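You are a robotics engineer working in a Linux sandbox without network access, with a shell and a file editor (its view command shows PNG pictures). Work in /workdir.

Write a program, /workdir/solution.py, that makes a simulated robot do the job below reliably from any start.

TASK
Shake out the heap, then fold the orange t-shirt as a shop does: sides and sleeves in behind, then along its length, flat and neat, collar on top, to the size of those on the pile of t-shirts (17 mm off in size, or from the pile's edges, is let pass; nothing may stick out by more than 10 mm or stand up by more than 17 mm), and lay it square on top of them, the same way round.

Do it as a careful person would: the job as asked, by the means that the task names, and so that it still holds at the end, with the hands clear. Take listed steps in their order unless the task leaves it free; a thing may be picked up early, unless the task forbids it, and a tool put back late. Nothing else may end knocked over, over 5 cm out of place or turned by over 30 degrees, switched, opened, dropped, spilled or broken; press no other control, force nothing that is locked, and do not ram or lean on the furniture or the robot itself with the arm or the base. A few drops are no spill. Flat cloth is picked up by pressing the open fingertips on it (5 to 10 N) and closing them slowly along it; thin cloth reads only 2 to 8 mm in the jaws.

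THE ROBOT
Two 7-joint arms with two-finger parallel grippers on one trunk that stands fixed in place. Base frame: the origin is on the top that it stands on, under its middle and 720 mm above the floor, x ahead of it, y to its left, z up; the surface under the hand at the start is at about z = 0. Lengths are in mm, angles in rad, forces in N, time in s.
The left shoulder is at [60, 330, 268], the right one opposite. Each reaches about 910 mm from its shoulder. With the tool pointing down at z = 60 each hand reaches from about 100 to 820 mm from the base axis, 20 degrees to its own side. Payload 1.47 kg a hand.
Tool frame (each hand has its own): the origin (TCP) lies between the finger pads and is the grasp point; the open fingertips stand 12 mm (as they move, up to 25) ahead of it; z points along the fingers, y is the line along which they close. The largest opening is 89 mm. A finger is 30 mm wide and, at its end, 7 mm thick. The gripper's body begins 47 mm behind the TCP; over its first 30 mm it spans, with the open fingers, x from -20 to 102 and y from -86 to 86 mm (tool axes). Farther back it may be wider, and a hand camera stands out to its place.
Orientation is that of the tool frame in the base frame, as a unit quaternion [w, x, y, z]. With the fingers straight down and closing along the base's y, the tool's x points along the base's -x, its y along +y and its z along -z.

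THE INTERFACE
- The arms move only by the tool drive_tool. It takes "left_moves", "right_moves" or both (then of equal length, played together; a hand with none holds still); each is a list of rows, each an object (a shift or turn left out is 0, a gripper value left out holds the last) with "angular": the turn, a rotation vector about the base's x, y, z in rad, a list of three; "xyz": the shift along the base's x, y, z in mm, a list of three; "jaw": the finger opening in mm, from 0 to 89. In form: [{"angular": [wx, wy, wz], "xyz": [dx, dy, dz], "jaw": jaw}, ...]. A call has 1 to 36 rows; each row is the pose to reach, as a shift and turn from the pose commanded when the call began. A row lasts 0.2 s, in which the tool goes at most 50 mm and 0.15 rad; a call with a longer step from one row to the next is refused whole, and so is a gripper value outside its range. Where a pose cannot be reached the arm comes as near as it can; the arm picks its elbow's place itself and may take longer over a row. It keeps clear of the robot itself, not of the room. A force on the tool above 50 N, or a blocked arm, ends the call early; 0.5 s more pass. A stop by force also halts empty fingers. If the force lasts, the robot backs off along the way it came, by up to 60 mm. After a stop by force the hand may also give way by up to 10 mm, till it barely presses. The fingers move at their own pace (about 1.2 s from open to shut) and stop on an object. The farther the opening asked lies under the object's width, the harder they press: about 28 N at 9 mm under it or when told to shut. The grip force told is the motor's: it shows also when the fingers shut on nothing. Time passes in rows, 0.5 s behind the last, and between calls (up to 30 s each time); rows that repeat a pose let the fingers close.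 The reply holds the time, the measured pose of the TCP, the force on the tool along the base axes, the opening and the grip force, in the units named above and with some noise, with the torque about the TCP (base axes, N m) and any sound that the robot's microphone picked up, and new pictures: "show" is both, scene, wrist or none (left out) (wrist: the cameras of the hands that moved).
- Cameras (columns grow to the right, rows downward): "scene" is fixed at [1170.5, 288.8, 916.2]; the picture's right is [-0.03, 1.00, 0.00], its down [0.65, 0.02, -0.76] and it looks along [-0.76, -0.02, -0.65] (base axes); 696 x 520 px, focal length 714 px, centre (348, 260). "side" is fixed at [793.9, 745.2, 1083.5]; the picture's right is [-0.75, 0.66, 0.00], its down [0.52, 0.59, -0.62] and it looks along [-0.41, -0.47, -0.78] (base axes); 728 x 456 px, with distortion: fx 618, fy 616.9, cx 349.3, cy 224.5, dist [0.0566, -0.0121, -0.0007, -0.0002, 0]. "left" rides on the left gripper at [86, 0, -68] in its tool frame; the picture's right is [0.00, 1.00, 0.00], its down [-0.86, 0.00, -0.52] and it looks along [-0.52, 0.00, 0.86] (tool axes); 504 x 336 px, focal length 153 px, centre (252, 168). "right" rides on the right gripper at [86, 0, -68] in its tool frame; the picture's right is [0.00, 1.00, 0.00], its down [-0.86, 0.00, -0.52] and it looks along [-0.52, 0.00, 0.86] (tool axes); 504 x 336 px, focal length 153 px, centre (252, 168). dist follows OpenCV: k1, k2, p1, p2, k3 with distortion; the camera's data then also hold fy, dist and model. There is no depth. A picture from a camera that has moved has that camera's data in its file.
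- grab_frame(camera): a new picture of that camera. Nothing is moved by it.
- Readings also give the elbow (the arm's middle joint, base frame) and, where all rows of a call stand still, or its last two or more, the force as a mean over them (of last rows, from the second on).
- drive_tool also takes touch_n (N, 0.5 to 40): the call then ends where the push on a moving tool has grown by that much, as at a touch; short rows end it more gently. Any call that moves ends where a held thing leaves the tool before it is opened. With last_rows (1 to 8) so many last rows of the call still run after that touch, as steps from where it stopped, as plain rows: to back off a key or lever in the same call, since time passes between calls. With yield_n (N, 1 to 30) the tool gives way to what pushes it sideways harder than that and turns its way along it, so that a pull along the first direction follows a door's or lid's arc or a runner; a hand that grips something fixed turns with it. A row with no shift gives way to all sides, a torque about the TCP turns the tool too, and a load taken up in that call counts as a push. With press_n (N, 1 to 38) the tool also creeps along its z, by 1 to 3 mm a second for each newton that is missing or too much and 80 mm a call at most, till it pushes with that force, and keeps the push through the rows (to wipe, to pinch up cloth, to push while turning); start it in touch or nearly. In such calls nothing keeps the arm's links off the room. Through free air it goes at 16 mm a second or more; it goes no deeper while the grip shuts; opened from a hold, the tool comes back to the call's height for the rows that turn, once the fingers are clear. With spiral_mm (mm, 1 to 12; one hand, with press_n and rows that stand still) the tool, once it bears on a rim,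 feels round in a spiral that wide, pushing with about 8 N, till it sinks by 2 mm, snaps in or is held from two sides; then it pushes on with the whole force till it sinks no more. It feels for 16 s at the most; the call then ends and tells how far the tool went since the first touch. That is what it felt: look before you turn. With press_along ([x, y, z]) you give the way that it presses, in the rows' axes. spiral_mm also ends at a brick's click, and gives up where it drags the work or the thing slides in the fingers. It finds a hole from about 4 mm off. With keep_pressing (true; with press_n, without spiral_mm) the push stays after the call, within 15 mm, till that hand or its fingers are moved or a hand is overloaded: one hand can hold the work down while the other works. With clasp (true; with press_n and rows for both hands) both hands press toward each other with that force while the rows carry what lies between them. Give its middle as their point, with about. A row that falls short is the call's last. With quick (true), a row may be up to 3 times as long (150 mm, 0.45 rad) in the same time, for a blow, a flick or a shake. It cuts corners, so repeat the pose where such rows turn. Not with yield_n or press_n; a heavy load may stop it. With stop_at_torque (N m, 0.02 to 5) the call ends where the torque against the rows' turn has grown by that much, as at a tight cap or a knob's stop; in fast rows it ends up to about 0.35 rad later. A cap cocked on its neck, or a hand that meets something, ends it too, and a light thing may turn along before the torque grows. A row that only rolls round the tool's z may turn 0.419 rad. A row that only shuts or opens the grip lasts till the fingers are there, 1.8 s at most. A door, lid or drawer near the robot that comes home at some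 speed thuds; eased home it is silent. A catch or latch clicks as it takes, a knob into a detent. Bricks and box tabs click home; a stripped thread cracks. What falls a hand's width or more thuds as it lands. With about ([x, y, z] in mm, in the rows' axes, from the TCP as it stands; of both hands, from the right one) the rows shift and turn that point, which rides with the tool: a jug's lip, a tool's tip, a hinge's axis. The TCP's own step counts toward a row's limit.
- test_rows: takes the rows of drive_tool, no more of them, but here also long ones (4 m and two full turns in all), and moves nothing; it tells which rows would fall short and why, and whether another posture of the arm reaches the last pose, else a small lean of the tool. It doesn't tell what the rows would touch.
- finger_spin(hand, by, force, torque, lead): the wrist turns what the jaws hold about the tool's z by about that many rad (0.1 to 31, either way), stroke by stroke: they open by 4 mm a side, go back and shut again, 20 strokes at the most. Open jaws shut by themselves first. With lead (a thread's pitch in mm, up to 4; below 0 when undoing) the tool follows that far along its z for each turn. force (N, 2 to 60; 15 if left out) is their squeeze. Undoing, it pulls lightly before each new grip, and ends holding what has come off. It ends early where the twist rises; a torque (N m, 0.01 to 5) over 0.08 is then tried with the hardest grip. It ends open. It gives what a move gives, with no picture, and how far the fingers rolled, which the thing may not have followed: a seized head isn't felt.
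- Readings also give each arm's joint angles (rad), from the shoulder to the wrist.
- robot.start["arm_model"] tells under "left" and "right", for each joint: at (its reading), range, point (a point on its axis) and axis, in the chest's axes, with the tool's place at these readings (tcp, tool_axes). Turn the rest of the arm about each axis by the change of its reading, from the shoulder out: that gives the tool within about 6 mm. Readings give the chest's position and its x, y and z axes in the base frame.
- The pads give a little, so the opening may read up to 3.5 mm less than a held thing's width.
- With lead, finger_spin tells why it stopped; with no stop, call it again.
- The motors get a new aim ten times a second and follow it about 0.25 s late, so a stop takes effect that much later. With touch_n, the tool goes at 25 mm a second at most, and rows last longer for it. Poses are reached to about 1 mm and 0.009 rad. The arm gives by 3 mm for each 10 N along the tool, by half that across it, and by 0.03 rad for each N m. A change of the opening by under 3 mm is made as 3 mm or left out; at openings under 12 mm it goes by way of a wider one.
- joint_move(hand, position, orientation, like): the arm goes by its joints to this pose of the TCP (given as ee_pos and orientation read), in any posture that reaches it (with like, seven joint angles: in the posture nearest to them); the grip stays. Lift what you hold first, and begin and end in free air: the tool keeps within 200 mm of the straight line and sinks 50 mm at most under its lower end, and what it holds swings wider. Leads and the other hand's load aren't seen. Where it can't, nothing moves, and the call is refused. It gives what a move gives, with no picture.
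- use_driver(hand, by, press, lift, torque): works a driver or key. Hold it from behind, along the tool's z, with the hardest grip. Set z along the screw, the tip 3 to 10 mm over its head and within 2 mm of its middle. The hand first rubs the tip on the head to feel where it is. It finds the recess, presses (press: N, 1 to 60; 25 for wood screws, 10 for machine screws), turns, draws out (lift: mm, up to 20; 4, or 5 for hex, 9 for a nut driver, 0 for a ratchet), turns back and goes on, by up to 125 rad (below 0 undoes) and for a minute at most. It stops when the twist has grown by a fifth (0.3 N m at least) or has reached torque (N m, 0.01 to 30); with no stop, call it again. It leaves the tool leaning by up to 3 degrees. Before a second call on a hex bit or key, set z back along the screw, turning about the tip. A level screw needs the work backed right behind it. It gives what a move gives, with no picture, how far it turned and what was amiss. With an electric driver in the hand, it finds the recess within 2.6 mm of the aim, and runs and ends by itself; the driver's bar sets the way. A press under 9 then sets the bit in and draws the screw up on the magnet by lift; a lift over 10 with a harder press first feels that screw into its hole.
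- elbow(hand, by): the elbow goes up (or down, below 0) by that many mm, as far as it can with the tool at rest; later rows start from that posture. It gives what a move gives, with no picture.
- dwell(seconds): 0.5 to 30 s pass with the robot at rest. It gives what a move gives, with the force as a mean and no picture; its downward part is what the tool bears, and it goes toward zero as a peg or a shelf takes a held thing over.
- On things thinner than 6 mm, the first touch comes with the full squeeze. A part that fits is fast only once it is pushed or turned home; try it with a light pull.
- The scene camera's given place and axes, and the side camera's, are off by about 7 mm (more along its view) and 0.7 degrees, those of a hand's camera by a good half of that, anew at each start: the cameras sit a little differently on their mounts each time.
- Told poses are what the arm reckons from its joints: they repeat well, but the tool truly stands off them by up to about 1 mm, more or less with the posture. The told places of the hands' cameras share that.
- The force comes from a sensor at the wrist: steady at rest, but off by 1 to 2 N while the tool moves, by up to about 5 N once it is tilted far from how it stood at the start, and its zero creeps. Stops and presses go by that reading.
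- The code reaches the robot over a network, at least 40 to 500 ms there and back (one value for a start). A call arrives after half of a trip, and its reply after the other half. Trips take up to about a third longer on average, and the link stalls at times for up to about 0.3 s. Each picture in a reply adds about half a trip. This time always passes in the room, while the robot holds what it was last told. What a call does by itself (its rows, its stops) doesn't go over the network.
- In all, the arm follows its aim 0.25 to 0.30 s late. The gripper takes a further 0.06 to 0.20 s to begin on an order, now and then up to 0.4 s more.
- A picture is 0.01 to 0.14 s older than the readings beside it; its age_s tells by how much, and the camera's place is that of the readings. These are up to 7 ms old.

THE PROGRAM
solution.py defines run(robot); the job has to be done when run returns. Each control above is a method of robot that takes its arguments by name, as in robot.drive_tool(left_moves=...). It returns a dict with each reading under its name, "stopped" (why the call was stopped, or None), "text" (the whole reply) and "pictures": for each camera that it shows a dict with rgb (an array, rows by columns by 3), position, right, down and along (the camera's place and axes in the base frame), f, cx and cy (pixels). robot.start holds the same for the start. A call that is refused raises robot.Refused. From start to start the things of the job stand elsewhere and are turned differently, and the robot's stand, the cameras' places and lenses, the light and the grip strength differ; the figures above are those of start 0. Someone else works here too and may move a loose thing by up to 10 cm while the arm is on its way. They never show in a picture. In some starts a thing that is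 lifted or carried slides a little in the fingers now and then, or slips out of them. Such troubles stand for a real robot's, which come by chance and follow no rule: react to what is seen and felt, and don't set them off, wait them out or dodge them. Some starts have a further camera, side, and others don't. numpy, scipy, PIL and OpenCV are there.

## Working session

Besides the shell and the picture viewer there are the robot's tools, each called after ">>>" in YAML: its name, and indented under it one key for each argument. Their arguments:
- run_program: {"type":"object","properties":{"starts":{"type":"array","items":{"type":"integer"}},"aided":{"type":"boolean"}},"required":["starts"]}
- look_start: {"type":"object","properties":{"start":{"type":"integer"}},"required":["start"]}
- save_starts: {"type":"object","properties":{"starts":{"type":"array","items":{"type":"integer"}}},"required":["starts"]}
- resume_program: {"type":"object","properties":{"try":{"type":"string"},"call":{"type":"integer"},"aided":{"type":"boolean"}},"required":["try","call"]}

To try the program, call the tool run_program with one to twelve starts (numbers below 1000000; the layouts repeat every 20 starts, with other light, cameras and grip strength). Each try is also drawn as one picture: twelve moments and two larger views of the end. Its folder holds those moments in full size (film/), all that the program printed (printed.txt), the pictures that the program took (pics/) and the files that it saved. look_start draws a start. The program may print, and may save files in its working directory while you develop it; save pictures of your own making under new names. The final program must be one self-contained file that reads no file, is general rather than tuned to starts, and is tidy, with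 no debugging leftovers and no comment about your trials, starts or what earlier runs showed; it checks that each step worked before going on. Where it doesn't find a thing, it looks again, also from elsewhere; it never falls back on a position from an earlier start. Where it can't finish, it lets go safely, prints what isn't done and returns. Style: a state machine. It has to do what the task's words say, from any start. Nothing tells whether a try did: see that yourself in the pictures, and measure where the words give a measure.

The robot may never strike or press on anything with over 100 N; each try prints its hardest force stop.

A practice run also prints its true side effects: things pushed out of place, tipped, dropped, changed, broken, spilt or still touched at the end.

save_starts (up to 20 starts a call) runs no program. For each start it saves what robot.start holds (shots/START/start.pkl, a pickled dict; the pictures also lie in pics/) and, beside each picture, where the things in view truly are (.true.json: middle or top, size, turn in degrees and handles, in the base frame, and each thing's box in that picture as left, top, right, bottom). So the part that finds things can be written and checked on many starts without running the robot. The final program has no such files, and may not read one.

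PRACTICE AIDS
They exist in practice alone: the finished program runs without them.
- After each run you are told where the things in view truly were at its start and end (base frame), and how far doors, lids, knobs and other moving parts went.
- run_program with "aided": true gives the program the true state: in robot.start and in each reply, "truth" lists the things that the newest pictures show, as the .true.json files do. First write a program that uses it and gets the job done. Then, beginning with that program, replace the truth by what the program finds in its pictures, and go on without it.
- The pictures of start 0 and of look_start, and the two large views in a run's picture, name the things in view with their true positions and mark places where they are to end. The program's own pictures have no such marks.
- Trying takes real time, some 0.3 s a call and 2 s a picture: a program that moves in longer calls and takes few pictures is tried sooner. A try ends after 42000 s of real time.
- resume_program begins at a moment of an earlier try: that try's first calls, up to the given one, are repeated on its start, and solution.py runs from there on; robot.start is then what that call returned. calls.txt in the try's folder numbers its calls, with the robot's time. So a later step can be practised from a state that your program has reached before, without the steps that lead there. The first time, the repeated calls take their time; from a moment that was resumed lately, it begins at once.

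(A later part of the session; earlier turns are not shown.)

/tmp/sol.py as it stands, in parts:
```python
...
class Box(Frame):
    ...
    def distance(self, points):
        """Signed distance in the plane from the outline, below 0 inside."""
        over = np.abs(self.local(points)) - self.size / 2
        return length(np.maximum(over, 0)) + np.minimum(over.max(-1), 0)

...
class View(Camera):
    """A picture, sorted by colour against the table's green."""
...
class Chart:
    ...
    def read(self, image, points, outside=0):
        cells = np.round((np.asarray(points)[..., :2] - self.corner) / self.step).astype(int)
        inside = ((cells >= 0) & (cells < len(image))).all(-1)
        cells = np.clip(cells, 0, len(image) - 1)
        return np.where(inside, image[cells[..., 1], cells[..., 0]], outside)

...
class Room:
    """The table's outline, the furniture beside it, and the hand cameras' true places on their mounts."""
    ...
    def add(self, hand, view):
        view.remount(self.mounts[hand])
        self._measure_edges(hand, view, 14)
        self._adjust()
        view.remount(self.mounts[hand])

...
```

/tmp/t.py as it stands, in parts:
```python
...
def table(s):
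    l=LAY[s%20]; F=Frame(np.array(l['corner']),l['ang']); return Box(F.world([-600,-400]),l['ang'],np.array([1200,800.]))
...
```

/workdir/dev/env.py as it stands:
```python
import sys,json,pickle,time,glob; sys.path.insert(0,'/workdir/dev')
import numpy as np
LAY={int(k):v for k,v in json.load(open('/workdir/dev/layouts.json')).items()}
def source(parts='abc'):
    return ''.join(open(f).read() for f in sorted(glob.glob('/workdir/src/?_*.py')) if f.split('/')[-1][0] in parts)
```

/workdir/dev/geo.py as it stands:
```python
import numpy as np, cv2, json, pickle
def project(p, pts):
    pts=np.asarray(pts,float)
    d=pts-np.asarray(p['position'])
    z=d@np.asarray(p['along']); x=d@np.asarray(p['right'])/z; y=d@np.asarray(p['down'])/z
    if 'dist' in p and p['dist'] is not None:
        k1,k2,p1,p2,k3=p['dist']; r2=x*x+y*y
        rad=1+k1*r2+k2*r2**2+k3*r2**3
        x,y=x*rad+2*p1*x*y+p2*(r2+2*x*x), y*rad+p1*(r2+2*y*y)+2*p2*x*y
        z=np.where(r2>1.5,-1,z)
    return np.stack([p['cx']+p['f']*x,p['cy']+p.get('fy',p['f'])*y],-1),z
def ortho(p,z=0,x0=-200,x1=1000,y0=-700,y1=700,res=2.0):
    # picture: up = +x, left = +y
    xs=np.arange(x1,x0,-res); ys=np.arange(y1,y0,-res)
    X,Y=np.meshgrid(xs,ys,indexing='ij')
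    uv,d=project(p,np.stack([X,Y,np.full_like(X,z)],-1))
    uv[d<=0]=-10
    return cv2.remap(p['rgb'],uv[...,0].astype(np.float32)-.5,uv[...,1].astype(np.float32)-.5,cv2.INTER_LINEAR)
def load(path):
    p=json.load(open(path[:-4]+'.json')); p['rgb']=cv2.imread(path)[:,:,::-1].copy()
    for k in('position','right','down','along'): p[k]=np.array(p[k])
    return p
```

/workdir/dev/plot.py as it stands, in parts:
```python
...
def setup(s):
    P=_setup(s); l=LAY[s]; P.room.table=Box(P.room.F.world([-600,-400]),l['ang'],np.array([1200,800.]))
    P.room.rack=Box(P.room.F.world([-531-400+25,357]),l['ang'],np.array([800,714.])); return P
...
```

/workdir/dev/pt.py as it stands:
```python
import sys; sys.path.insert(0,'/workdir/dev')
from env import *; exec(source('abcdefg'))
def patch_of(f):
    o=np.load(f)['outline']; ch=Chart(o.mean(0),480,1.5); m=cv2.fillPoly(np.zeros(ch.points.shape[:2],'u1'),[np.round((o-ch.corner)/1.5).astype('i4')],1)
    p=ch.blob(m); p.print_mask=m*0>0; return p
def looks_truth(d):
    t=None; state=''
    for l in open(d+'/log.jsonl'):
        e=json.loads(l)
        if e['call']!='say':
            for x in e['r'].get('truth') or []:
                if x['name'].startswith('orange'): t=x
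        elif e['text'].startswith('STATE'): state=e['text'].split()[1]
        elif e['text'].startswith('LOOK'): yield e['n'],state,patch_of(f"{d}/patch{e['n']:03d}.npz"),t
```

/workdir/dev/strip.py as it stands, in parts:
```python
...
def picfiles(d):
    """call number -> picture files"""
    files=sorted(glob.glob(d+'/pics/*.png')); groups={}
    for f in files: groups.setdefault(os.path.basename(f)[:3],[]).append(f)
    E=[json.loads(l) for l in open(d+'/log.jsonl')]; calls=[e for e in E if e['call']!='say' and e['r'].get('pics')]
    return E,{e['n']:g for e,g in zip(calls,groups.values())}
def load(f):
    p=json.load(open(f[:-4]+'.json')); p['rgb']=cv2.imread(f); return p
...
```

View /workdir/runs/011_start33/film.png

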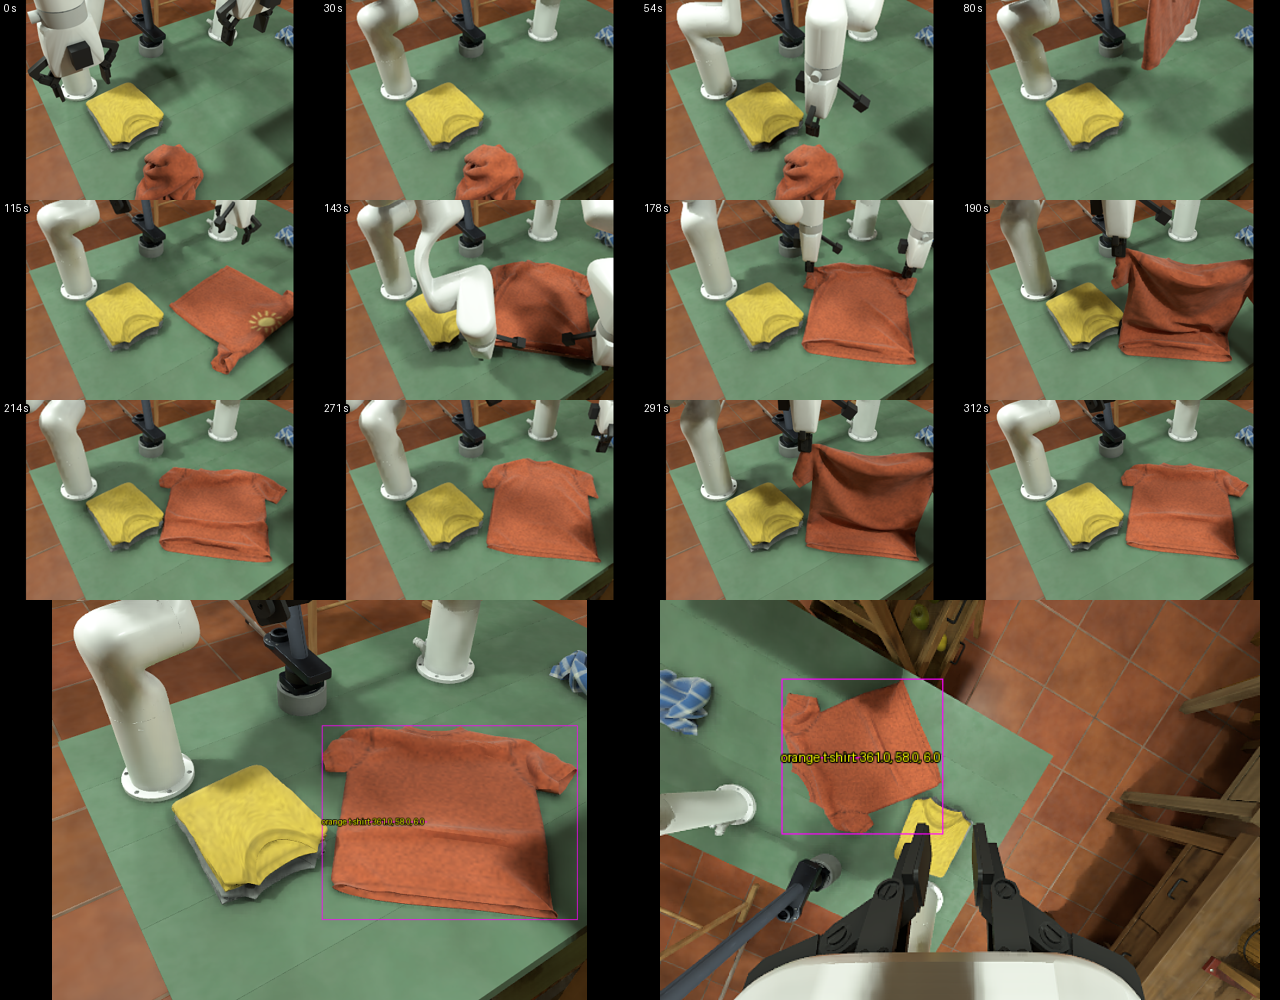

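```bash
cd /workdir; cat > /tmp/b.py <<'E'
exec(open('/workdir/dev/plot.py').read())
import re
rows=[]
for f in sorted(glob.glob('runs/0*/log.jsonl')):
    s=int(re.search(r'start(\d+)',f).group(1))%20
    if s not in(0,2,3,7): continue
    P=setup(s); a=P.arms['left']
    for l in open(f):
        e=json.loads(l)
        if e['call']=='say' or 'left_joint angles' not in e['r']: continue
        q=np.array(e['r']['left_joint angles']); el=np.array(e['r']['left_elbow']); bl='upper arm' in (e['r'].get('stopped') or '') and 'left hand' in e['r']['stopped']
        if el[1]>385 and q[1]<0 or bl: rows.append((round(el[1]),f[5:-10],e['n'],np.round(q[:4],2).tolist(),np.round(el).tolist(),bl))
seen=set()
for r in sorted(rows,reverse=True):
    k=tuple(np.round(r[3][:2],1))
    if k not in seen or r[-1]: print(r)
    seen.add(k)
E
python3 /tmp/b.py | head -30
cat > /tmp/c.py <<'E'
exec(open('/workdir/dev/pt.py').read())
from strip import picfiles,load
ims=[]
for d in sys.argv[1:]:
    E,F=picfiles(d); V=[]
    for n,g in list(F.items())[:9]:
        if n==0: continue
        p=load(g[0]); p['rgb']=p['rgb'][...,::-1]; V.append((g[0].split('_')[-1][:-4],View(p)))
    R=Room(V[:8]); im=np.where(R.furniture[...,None]<0,(90,120,200),(255,255,255)).astype('u1'); im[R.table.distance(R.chart.points)<0]=(150,220,150)
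    im=np.ascontiguousarray(im.transpose(1,0,2)[::-1,::-1]); im=cv2.resize(im,None,fx=1.5,fy=1.5,interpolation=0); cv2.putText(im,d[-7:],(3,14),0,.5,(0,0,0),1); ims.append(im)
    if d.endswith('33'): pics=[load(g[0])['rgb'] for n,g in list(F.items())[1:9]]
a=np.hstack(ims); b=np.vstack([np.hstack(pics[:4]),np.hstack(pics[4:])]); w=max(a.shape[1],b.shape[1])
cv2.imwrite('view/a.png',np.vstack([np.pad(x,((0,0),(0,w-x.shape[1]),(0,0))) for x in(a,b)]))
E
python3 /tmp/c.py runs/011_start{33,62,67,51,25}
```

```text
(452, '011_start87', 149, [1.07, -0.67, 0.02, 2.84], [-8.0, 452.0, 531.0], False)
(447, '007_start0', 59, [0.65, -0.78, -0.33, 1.92], [-65.0, 447.0, 512.0], False)
(447, '007_start0', 58, [0.65, -0.78, -0.33, 1.92], [-65.0, 447.0, 511.0], True)
(442, '011_start82', 61, [0.64, -0.78, -0.24, 2.09], [-70.0, 442.0, 511.0], True)
(442, '011_start82', 60, [0.64, -0.78, -0.24, 2.07], [-70.0, 442.0, 511.0], True)
(439, '011_start62', 61, [0.58, -0.81, -0.27, 2.08], [-81.0, 439.0, 506.0], True)
(439, '011_start62', 60, [0.58, -0.81, -0.27, 2.06], [-81.0, 439.0, 507.0], True)
(437, '011_start67', 141, [1.1, -0.6, 0.02, 2.79], [4.0, 437.0, 540.0], False)
(434, '010_start27', 94, [0.7, -0.76, 0.04, 2.26], [-66.0, 434.0, 517.0], True)
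(434, '010_start27', 93, [0.7, -0.76, 0.04, 2.25], [-66.0, 434.0, 516.0], True)
(434, '010_start27', 92, [0.7, -0.76, 0.04, 2.25], [-67.0, 434.0, 516.0], True)
(434, '010_start27', 91, [0.7, -0.76, 0.04, 2.25], [-68.0, 434.0, 516.0], True)
(434, '010_start27', 90, [0.7, -0.76, 0.04, 2.24], [-68.0, 434.0, 516.0], True)
(428, '011_start87', 139, [1.25, -0.48, -0.51, 2.69], [55.0, 428.0, 549.0], False)
(426, '010_start47', 0, [0.58, -0.7, -0.33, 2.27], [-57.0, 426.0, 524.0], False)
(425, '011_start107', 113, [1.0, -0.57, 0.01, 2.78], [-2.0, 425.0, 543.0], False)
(416, '010_start47', 1, [0.6, -0.62, -0.31, 1.98], [-38.0, 416.0, 536.0], False)
(416, '010_start42', 68, [-0.54, 0.86, 1.01, 2.06], [289.0, 416.0, 438.0], True)
(416, '010_start22', 71, [-0.54, 0.86, 1.0, 2.07], [289.0, 416.0, 438.0], True)
(410, '011_start102', 103, [1.03, -0.5, 0.08, 2.18], [7.0, 410.0, 550.0], False)
(394, '010_start22', 110, [1.12, -0.43, 0.15, 2.61], [20.0, 394.0, 556.0], False)
(392, '007_start2', 38, [0.9, -0.45, 0.06, 2.22], [7.0, 392.0, 554.0], False)
(391, '011_start67', 86, [1.26, -0.39, -0.13, 2.2], [48.0, 391.0, 559.0], False)
```

View /workdir/view/a.png

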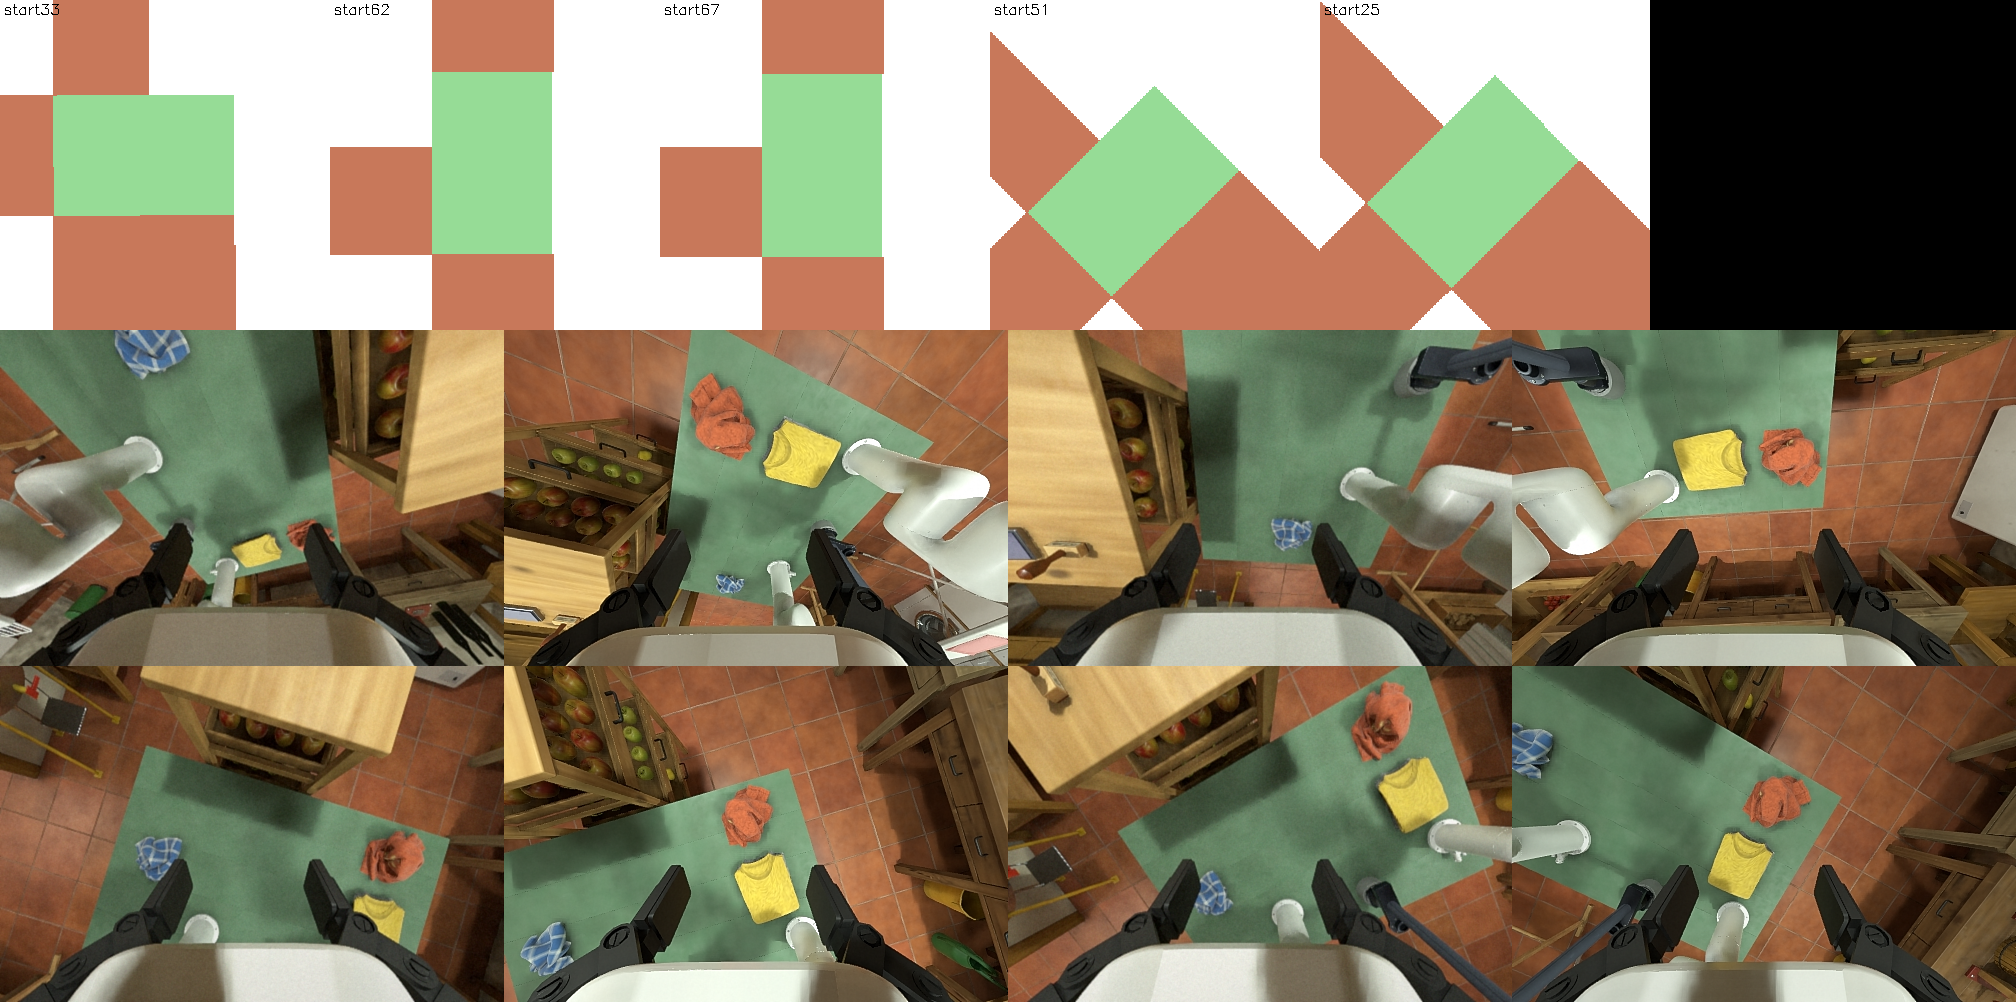

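```bash
cd /workdir; wc -l src/* dev/*.py; cat dev/build.sh; cat src/a_head.py src/b_arm.py
```

```text
    92 src/a_head.py
   135 src/b_arm.py
   281 src/c_plan.py
   318 src/d_see.py
   214 src/e_move.py
   135 src/f_shape.py
   222 src/g_paths.py
   263 src/h_job.py
    11 dev/calls.py
    39 dev/caps.py
     2 dev/e0.py
    13 dev/e1.py
    74 dev/e2.py
    49 dev/e3.py
     3 dev/ed.py
     5 dev/env.py
    22 dev/geo.py
     2 dev/head.py
    15 dev/kin.py
    28 dev/layouts.py
    94 dev/lib0.py
    24 dev/logwrap.py
   224 dev/mock.py
    15 dev/mont.py
    22 dev/plot.py
    14 dev/pt.py
     8 dev/says.py
    17 dev/seq.py
    24 dev/showlog.py
  1626 dev/sol007.py
    35 dev/strip.py
    48 dev/study.py
    37 dev/trace.py
    10 dev/whyhook.py
    18 dev/x1.py
   161 dev/x2.py
   149 dev/x3.py
    17 dev/xlib.py
  4466 total
#!/bin/sh
# build.sh out [extra files]
out=$1; shift
cat /workdir/dev/head.py /workdir/src/?_*.py /workdir/dev/logwrap.py /workdir/dev/whyhook.py /workdir/dev/trace.py "$@" > $out
"""Shakes out the orange t-shirt, folds it as a shop does and lays it on the pile.

Lengths are in mm, angles in rad, forces in N, all in the robot's base frame.
"""
import itertools
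from dataclasses import dataclass, replace

import cv2
import numpy as np
from scipy import ndimage
from scipy.optimize import least_squares
from scipy.spatial.transform import Rotation

HANDS = ("left", "right")
UP = np.array([0.0, 0.0, 1.0])


class Setback(Exception):
    """A step did not work out; the state machine looks again and carries on from what it sees."""


# ---------------------------------------------------------------- plane geometry

def unit(v):
    v = np.asarray(v, float)
    return v / np.maximum(np.linalg.norm(v, axis=-1, keepdims=True), 1e-9)


def heading(v):
    v = np.asarray(v, float)
    return np.arctan2(v[..., 1], v[..., 0])


def direction(angle):
    return np.stack([np.cos(angle), np.sin(angle)], -1)


def left_of(v):
    v = np.asarray(v, float)
    return np.stack([-v[..., 1], v[..., 0]], -1)


def wrap(angle, period=2 * np.pi):
    return (angle + period / 2) % period - period / 2


def length(v):
    return np.linalg.norm(v, axis=-1)


def at_height(xy, z):
    xy = np.asarray(xy, float)[..., :2]
    return np.concatenate([xy, np.broadcast_to(z, xy.shape[:-1])[..., None]], -1)


@dataclass
class Frame:
    """A place on the table with a forward direction; local points are (ahead, to the left)."""
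    origin: np.ndarray
    angle: float

    @property
    def ahead(self):
        return direction(self.angle)

    @property
    def left(self):
        return left_of(self.ahead)

    def world(self, local):
        local = np.asarray(local, float)
        return self.origin + local[..., :1] * self.ahead + local[..., 1:2] * self.left

    def local(self, points):
        offset = np.asarray(points, float)[..., :2] - self.origin
        return np.stack([offset @ self.ahead, offset @ self.left], -1)


@dataclass
class Box(Frame):
    """A rectangle about its origin, up to a height."""
    size: np.ndarray = None
    top: float = 0.0

    def distance(self, points):
        """Signed distance in the plane from the outline, below 0 inside."""
        over = np.abs(self.local(points)) - self.size / 2
        return length(np.maximum(over, 0)) + np.minimum(over.max(-1), 0)

    def corners(self):
        return self.world(np.array([[1, 1], [1, -1], [-1, -1], [-1, 1]]) * self.size / 2)


# ---------------------------------------------------------------- the arms' shape and reach

# (link, from, to, radius) with all joints at zero; from the shoulder, y toward the robot's middle
LINK_CAPSULES = [
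    (0, (0, 0, -225), (0, 0, -110), 72), (1, (0, 0, -60), (0, 0, -60), 62), (1, (0, -12, 0), (0, 30, 0), 62),
    (2, (0, 76, 0), (0, 70, 95), 60), (2, (0, 30, 130), (0, 0, 190), 60),
    (3, (10, 0, 245), (52, 0, 293), 45),
    (4, (52, -62, 293), (-15, -55, 365), 40), (4, (-25, -15, 410), (-25, 0, 460), 42),
    (5, (-25, -20, 500), (-25, -58, 545), 38), (5, (-25, -68, 590), (-25, -66, 635), 38),
    (6, (-25, 0, 635), (-60, 0, 630), 44), (6, (-101, 0, 622), (-101, 0, 735), 45)]
# (centre in the tool frame, radius), with the fingers half open
HAND_BALLS = [((0, 22, -85), 42), ((0, -22, -85), 42), ((-26, 0, -92), 28), ((48, 0, -100), 26), ((81, 0, -76), 26),
              ((0, 46, -45), 24), ((0, -46, -45), 24), ((0, 16, 6), 17), ((0, -16, 6), 17)]
POST_BALLS = ([((0, 0, 15), 46)] + [((x, 0, 60), 38) for x in (18, -30, -85)]
              + [((-48, 0, z), 26) for z in range(100, 900, 40)])
JOINT_MM = 200.0     # what a radian of room at a joint's limit counts as, in mm of clearance


def rotation_vectors(matrices):
    return Rotation.from_matrix(matrices.reshape(-1, 3, 3)).as_rotvec().reshape(matrices.shape[:-1])


def rotation_matrices(vectors):
    return Rotation.from_rotvec(vectors.reshape(-1, 3)).as_matrix().reshape(vectors.shape + (3,))


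def ball_gap(centres, radii, others, other_radii):
    """The smallest gap between two sets of balls; leading axes are broadcast."""
    a, b = centres.astype(np.float32), others.astype(np.float32)
    a = np.concatenate([-2 * a, np.einsum("...i,...i", a, a)[..., None] + 1, np.ones_like(a[..., :1])], -1)
    b = np.concatenate([b, np.ones_like(b[..., :1]), np.einsum("...i,...i", b, b)[..., None]], -1)
    gaps = np.sqrt(a @ np.ascontiguousarray(np.swapaxes(b, -1, -2)))
    gaps -= (radii[:, None] + other_radii).astype(np.float32)
    return gaps.reshape(gaps.shape[:-2] + (-1,)).min(-1).astype(float)


class Arm:
    """Kinematics of one arm for many postures at once."""

    def __init__(self, start, hand):
        model, chest = start["arm_model"][hand], np.array(start["chest position"], float)
        axes = np.array(start["chest axes"], float)
        self.limits = np.array(model["range"], float)
        self._set(np.array(model["point"]) @ axes + chest, np.array(model["axis"]) @ axes,
                  np.array(model["tcp"]) @ axes + chest, (np.array(model["tool_axes"]) @ axes).T)
        turns, shifts = self._links(-np.array([model["at"]], float))
        self._set(*(part[0] for part in self._geometry(turns, shifts)))
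        self.shoulder = self.points[0]
        inward = np.array([1, -np.sign(self.shoulder[1]), 1])
        balls = []
        for link, a, b, radius in LINK_CAPSULES:
            count = int(np.ceil(length(np.subtract(b, a)) / (1.3 * radius))) + 1
            balls += [(link, self.shoulder + p * inward, radius) for p in np.linspace(a, b, count)]
        balls += [(7, self.tcp + self.tool @ centre, radius) for centre, radius in HAND_BALLS]
        self.ball_link, self.ball_centre, self.radii = (np.array(part) for part in zip(*balls))
        self.is_finger = np.arange(len(balls)) >= len(balls) - 2

    def _set(self, points, axes, tcp, tool):
        self.points, self.axes, self.tcp = points, unit(axes), tcp
        self.tool = Rotation.from_matrix(tool).as_matrix()
        self.cross = np.cross(np.eye(3)[None], self.axes[:, None])

    def _links(self, q):
        turns, shifts = np.empty((len(q), 8, 3, 3)), np.zeros((len(q), 8, 3))
        turns[:, 0] = np.eye(3)
        own = (np.eye(3) + np.sin(q)[..., None, None] * self.cross
               + (1 - np.cos(q))[..., None, None] * (self.cross @ self.cross))
        for i in range(7):
            turns[:, i + 1] = turns[:, i] @ own[:, i]
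            shifts[:, i + 1] = shifts[:, i] + (turns[:, i] - turns[:, i + 1]) @ self.points[i]
        return turns, shifts

    def _geometry(self, turns, shifts):
        points = np.einsum("nkij,kj->nki", turns[:, :7], self.points) + shifts[:, :7]
        axes = np.einsum("nkij,kj->nki", turns[:, :7], self.axes)
        return points, axes, turns[:, 7] @ self.tcp + shifts[:, 7], turns[:, 7] @ self.tool

    def pose(self, q):
        return self._geometry(*self._links(q))[2:]

    def balls(self, q):
        turns, shifts = self._links(q.reshape(-1, 7))
        centres = np.concatenate([self.ball_centre[self.ball_link == link] @ np.swapaxes(turns[:, link], 1, 2)
                                  + shifts[:, link, None] for link in range(8)], 1)
        return centres.reshape(q.shape[:-1] + centres.shape[1:])

    def step(self, q, position, turn, rounds=3):
        """The postures that the controller reaches from q, and by how many mm they miss."""
        for i in range(rounds + 1):
            points, axes, tcp, tool = self._geometry(*self._links(q))
            miss = turn @ np.swapaxes(tool, 1, 2)
            error = np.concatenate([(position - tcp) / 1000, np.stack(
                [miss[:, 2, 1] - miss[:, 1, 2], miss[:, 0, 2] - miss[:, 2, 0], miss[:, 1, 0] - miss[:, 0, 1]], 1) / 2], 1)
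            if i == rounds:
                return q, 1000 * length(error[:, :3]) + 150 * length(error[:, 3:])
            jacobian = np.concatenate([np.cross(axes, tcp[:, None] - points) / 1000, axes], 2)
            gram = np.swapaxes(jacobian, 1, 2) @ jacobian + 1e-4 * np.eye(6)
            change = (jacobian @ np.linalg.solve(gram, error[..., None]))[..., 0]
            q = q + change * np.minimum(1, 0.6 / np.maximum(np.abs(change).max(1, keepdims=True), 1e-9))

    def posture(self, position, turn):
        """Elbow-up postures with the arm in one upright plane, and by how many mm they miss."""
        upper, fore, hand = np.diff([self.points[1], self.points[3], self.points[5], self.tcp], axis=0)[:, ::2]
        wrist = position - turn[:, :, 2] * hand[1] - self.shoulder
        azimuth = heading(wrist)
        lean = np.arctan2((turn[:, :2, 2] * direction(azimuth)).sum(1), -turn[:, 2, 2])
        out, up = length(wrist[:, :2]) + hand[0] * np.cos(lean), wrist[:, 2] + hand[0] * np.sin(lean)
        a, b = length(upper), length(fore)
        bend = np.arccos(np.clip((out ** 2 + up ** 2 - a * a - b * b) / (2 * a * b), -0.95, 0.99))
        q = np.zeros((len(position), 7))
        q[:, 0] = azimuth * self.axes[0, 2]
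        q[:, 1] = np.arctan2(out, up) - np.arctan2(b * np.sin(bend), a + b * np.cos(bend)) - np.arctan2(*upper)
        q[:, 3] = bend + np.arctan2(*upper) - np.arctan2(*fore)
        q[:, 5] = np.pi - lean - q[:, 1] - q[:, 3]
        roll = np.swapaxes(self.pose(q)[1], 1, 2) @ turn
        q[:, 6] = heading(roll[:, :2, 0]) * (self.axes[6] @ self.tool[:, 2])
        return self.step(q, position, turn, 4)

    def follow(self, positions, turns):
        """The postures along paths (paths by steps by ...), and by how many mm they miss."""
        reached = [self.posture(positions[:, 0], turns[:, 0])]
        for i in range(1, positions.shape[1]):
            reached.append(self.step(reached[-1][0], positions[:, i], turns[:, i]))
        return (np.stack(part, 1) for part in zip(*reached))

    def joint_room(self, q):
        """Room to the joints' limits and to the stretched elbow, in mm of clearance."""
        room = np.minimum(q - self.limits[:, 0], self.limits[:, 1] - q).min(-1)
        return JOINT_MM * np.minimum(room, q[..., 3] - 0.6)

    def self_gap(self, balls):
        near, far = self.ball_link <= 2, self.ball_link >= 6
        return ball_gap(balls[..., near, :], self.radii[near], balls[..., far, :], self.radii[far])
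```

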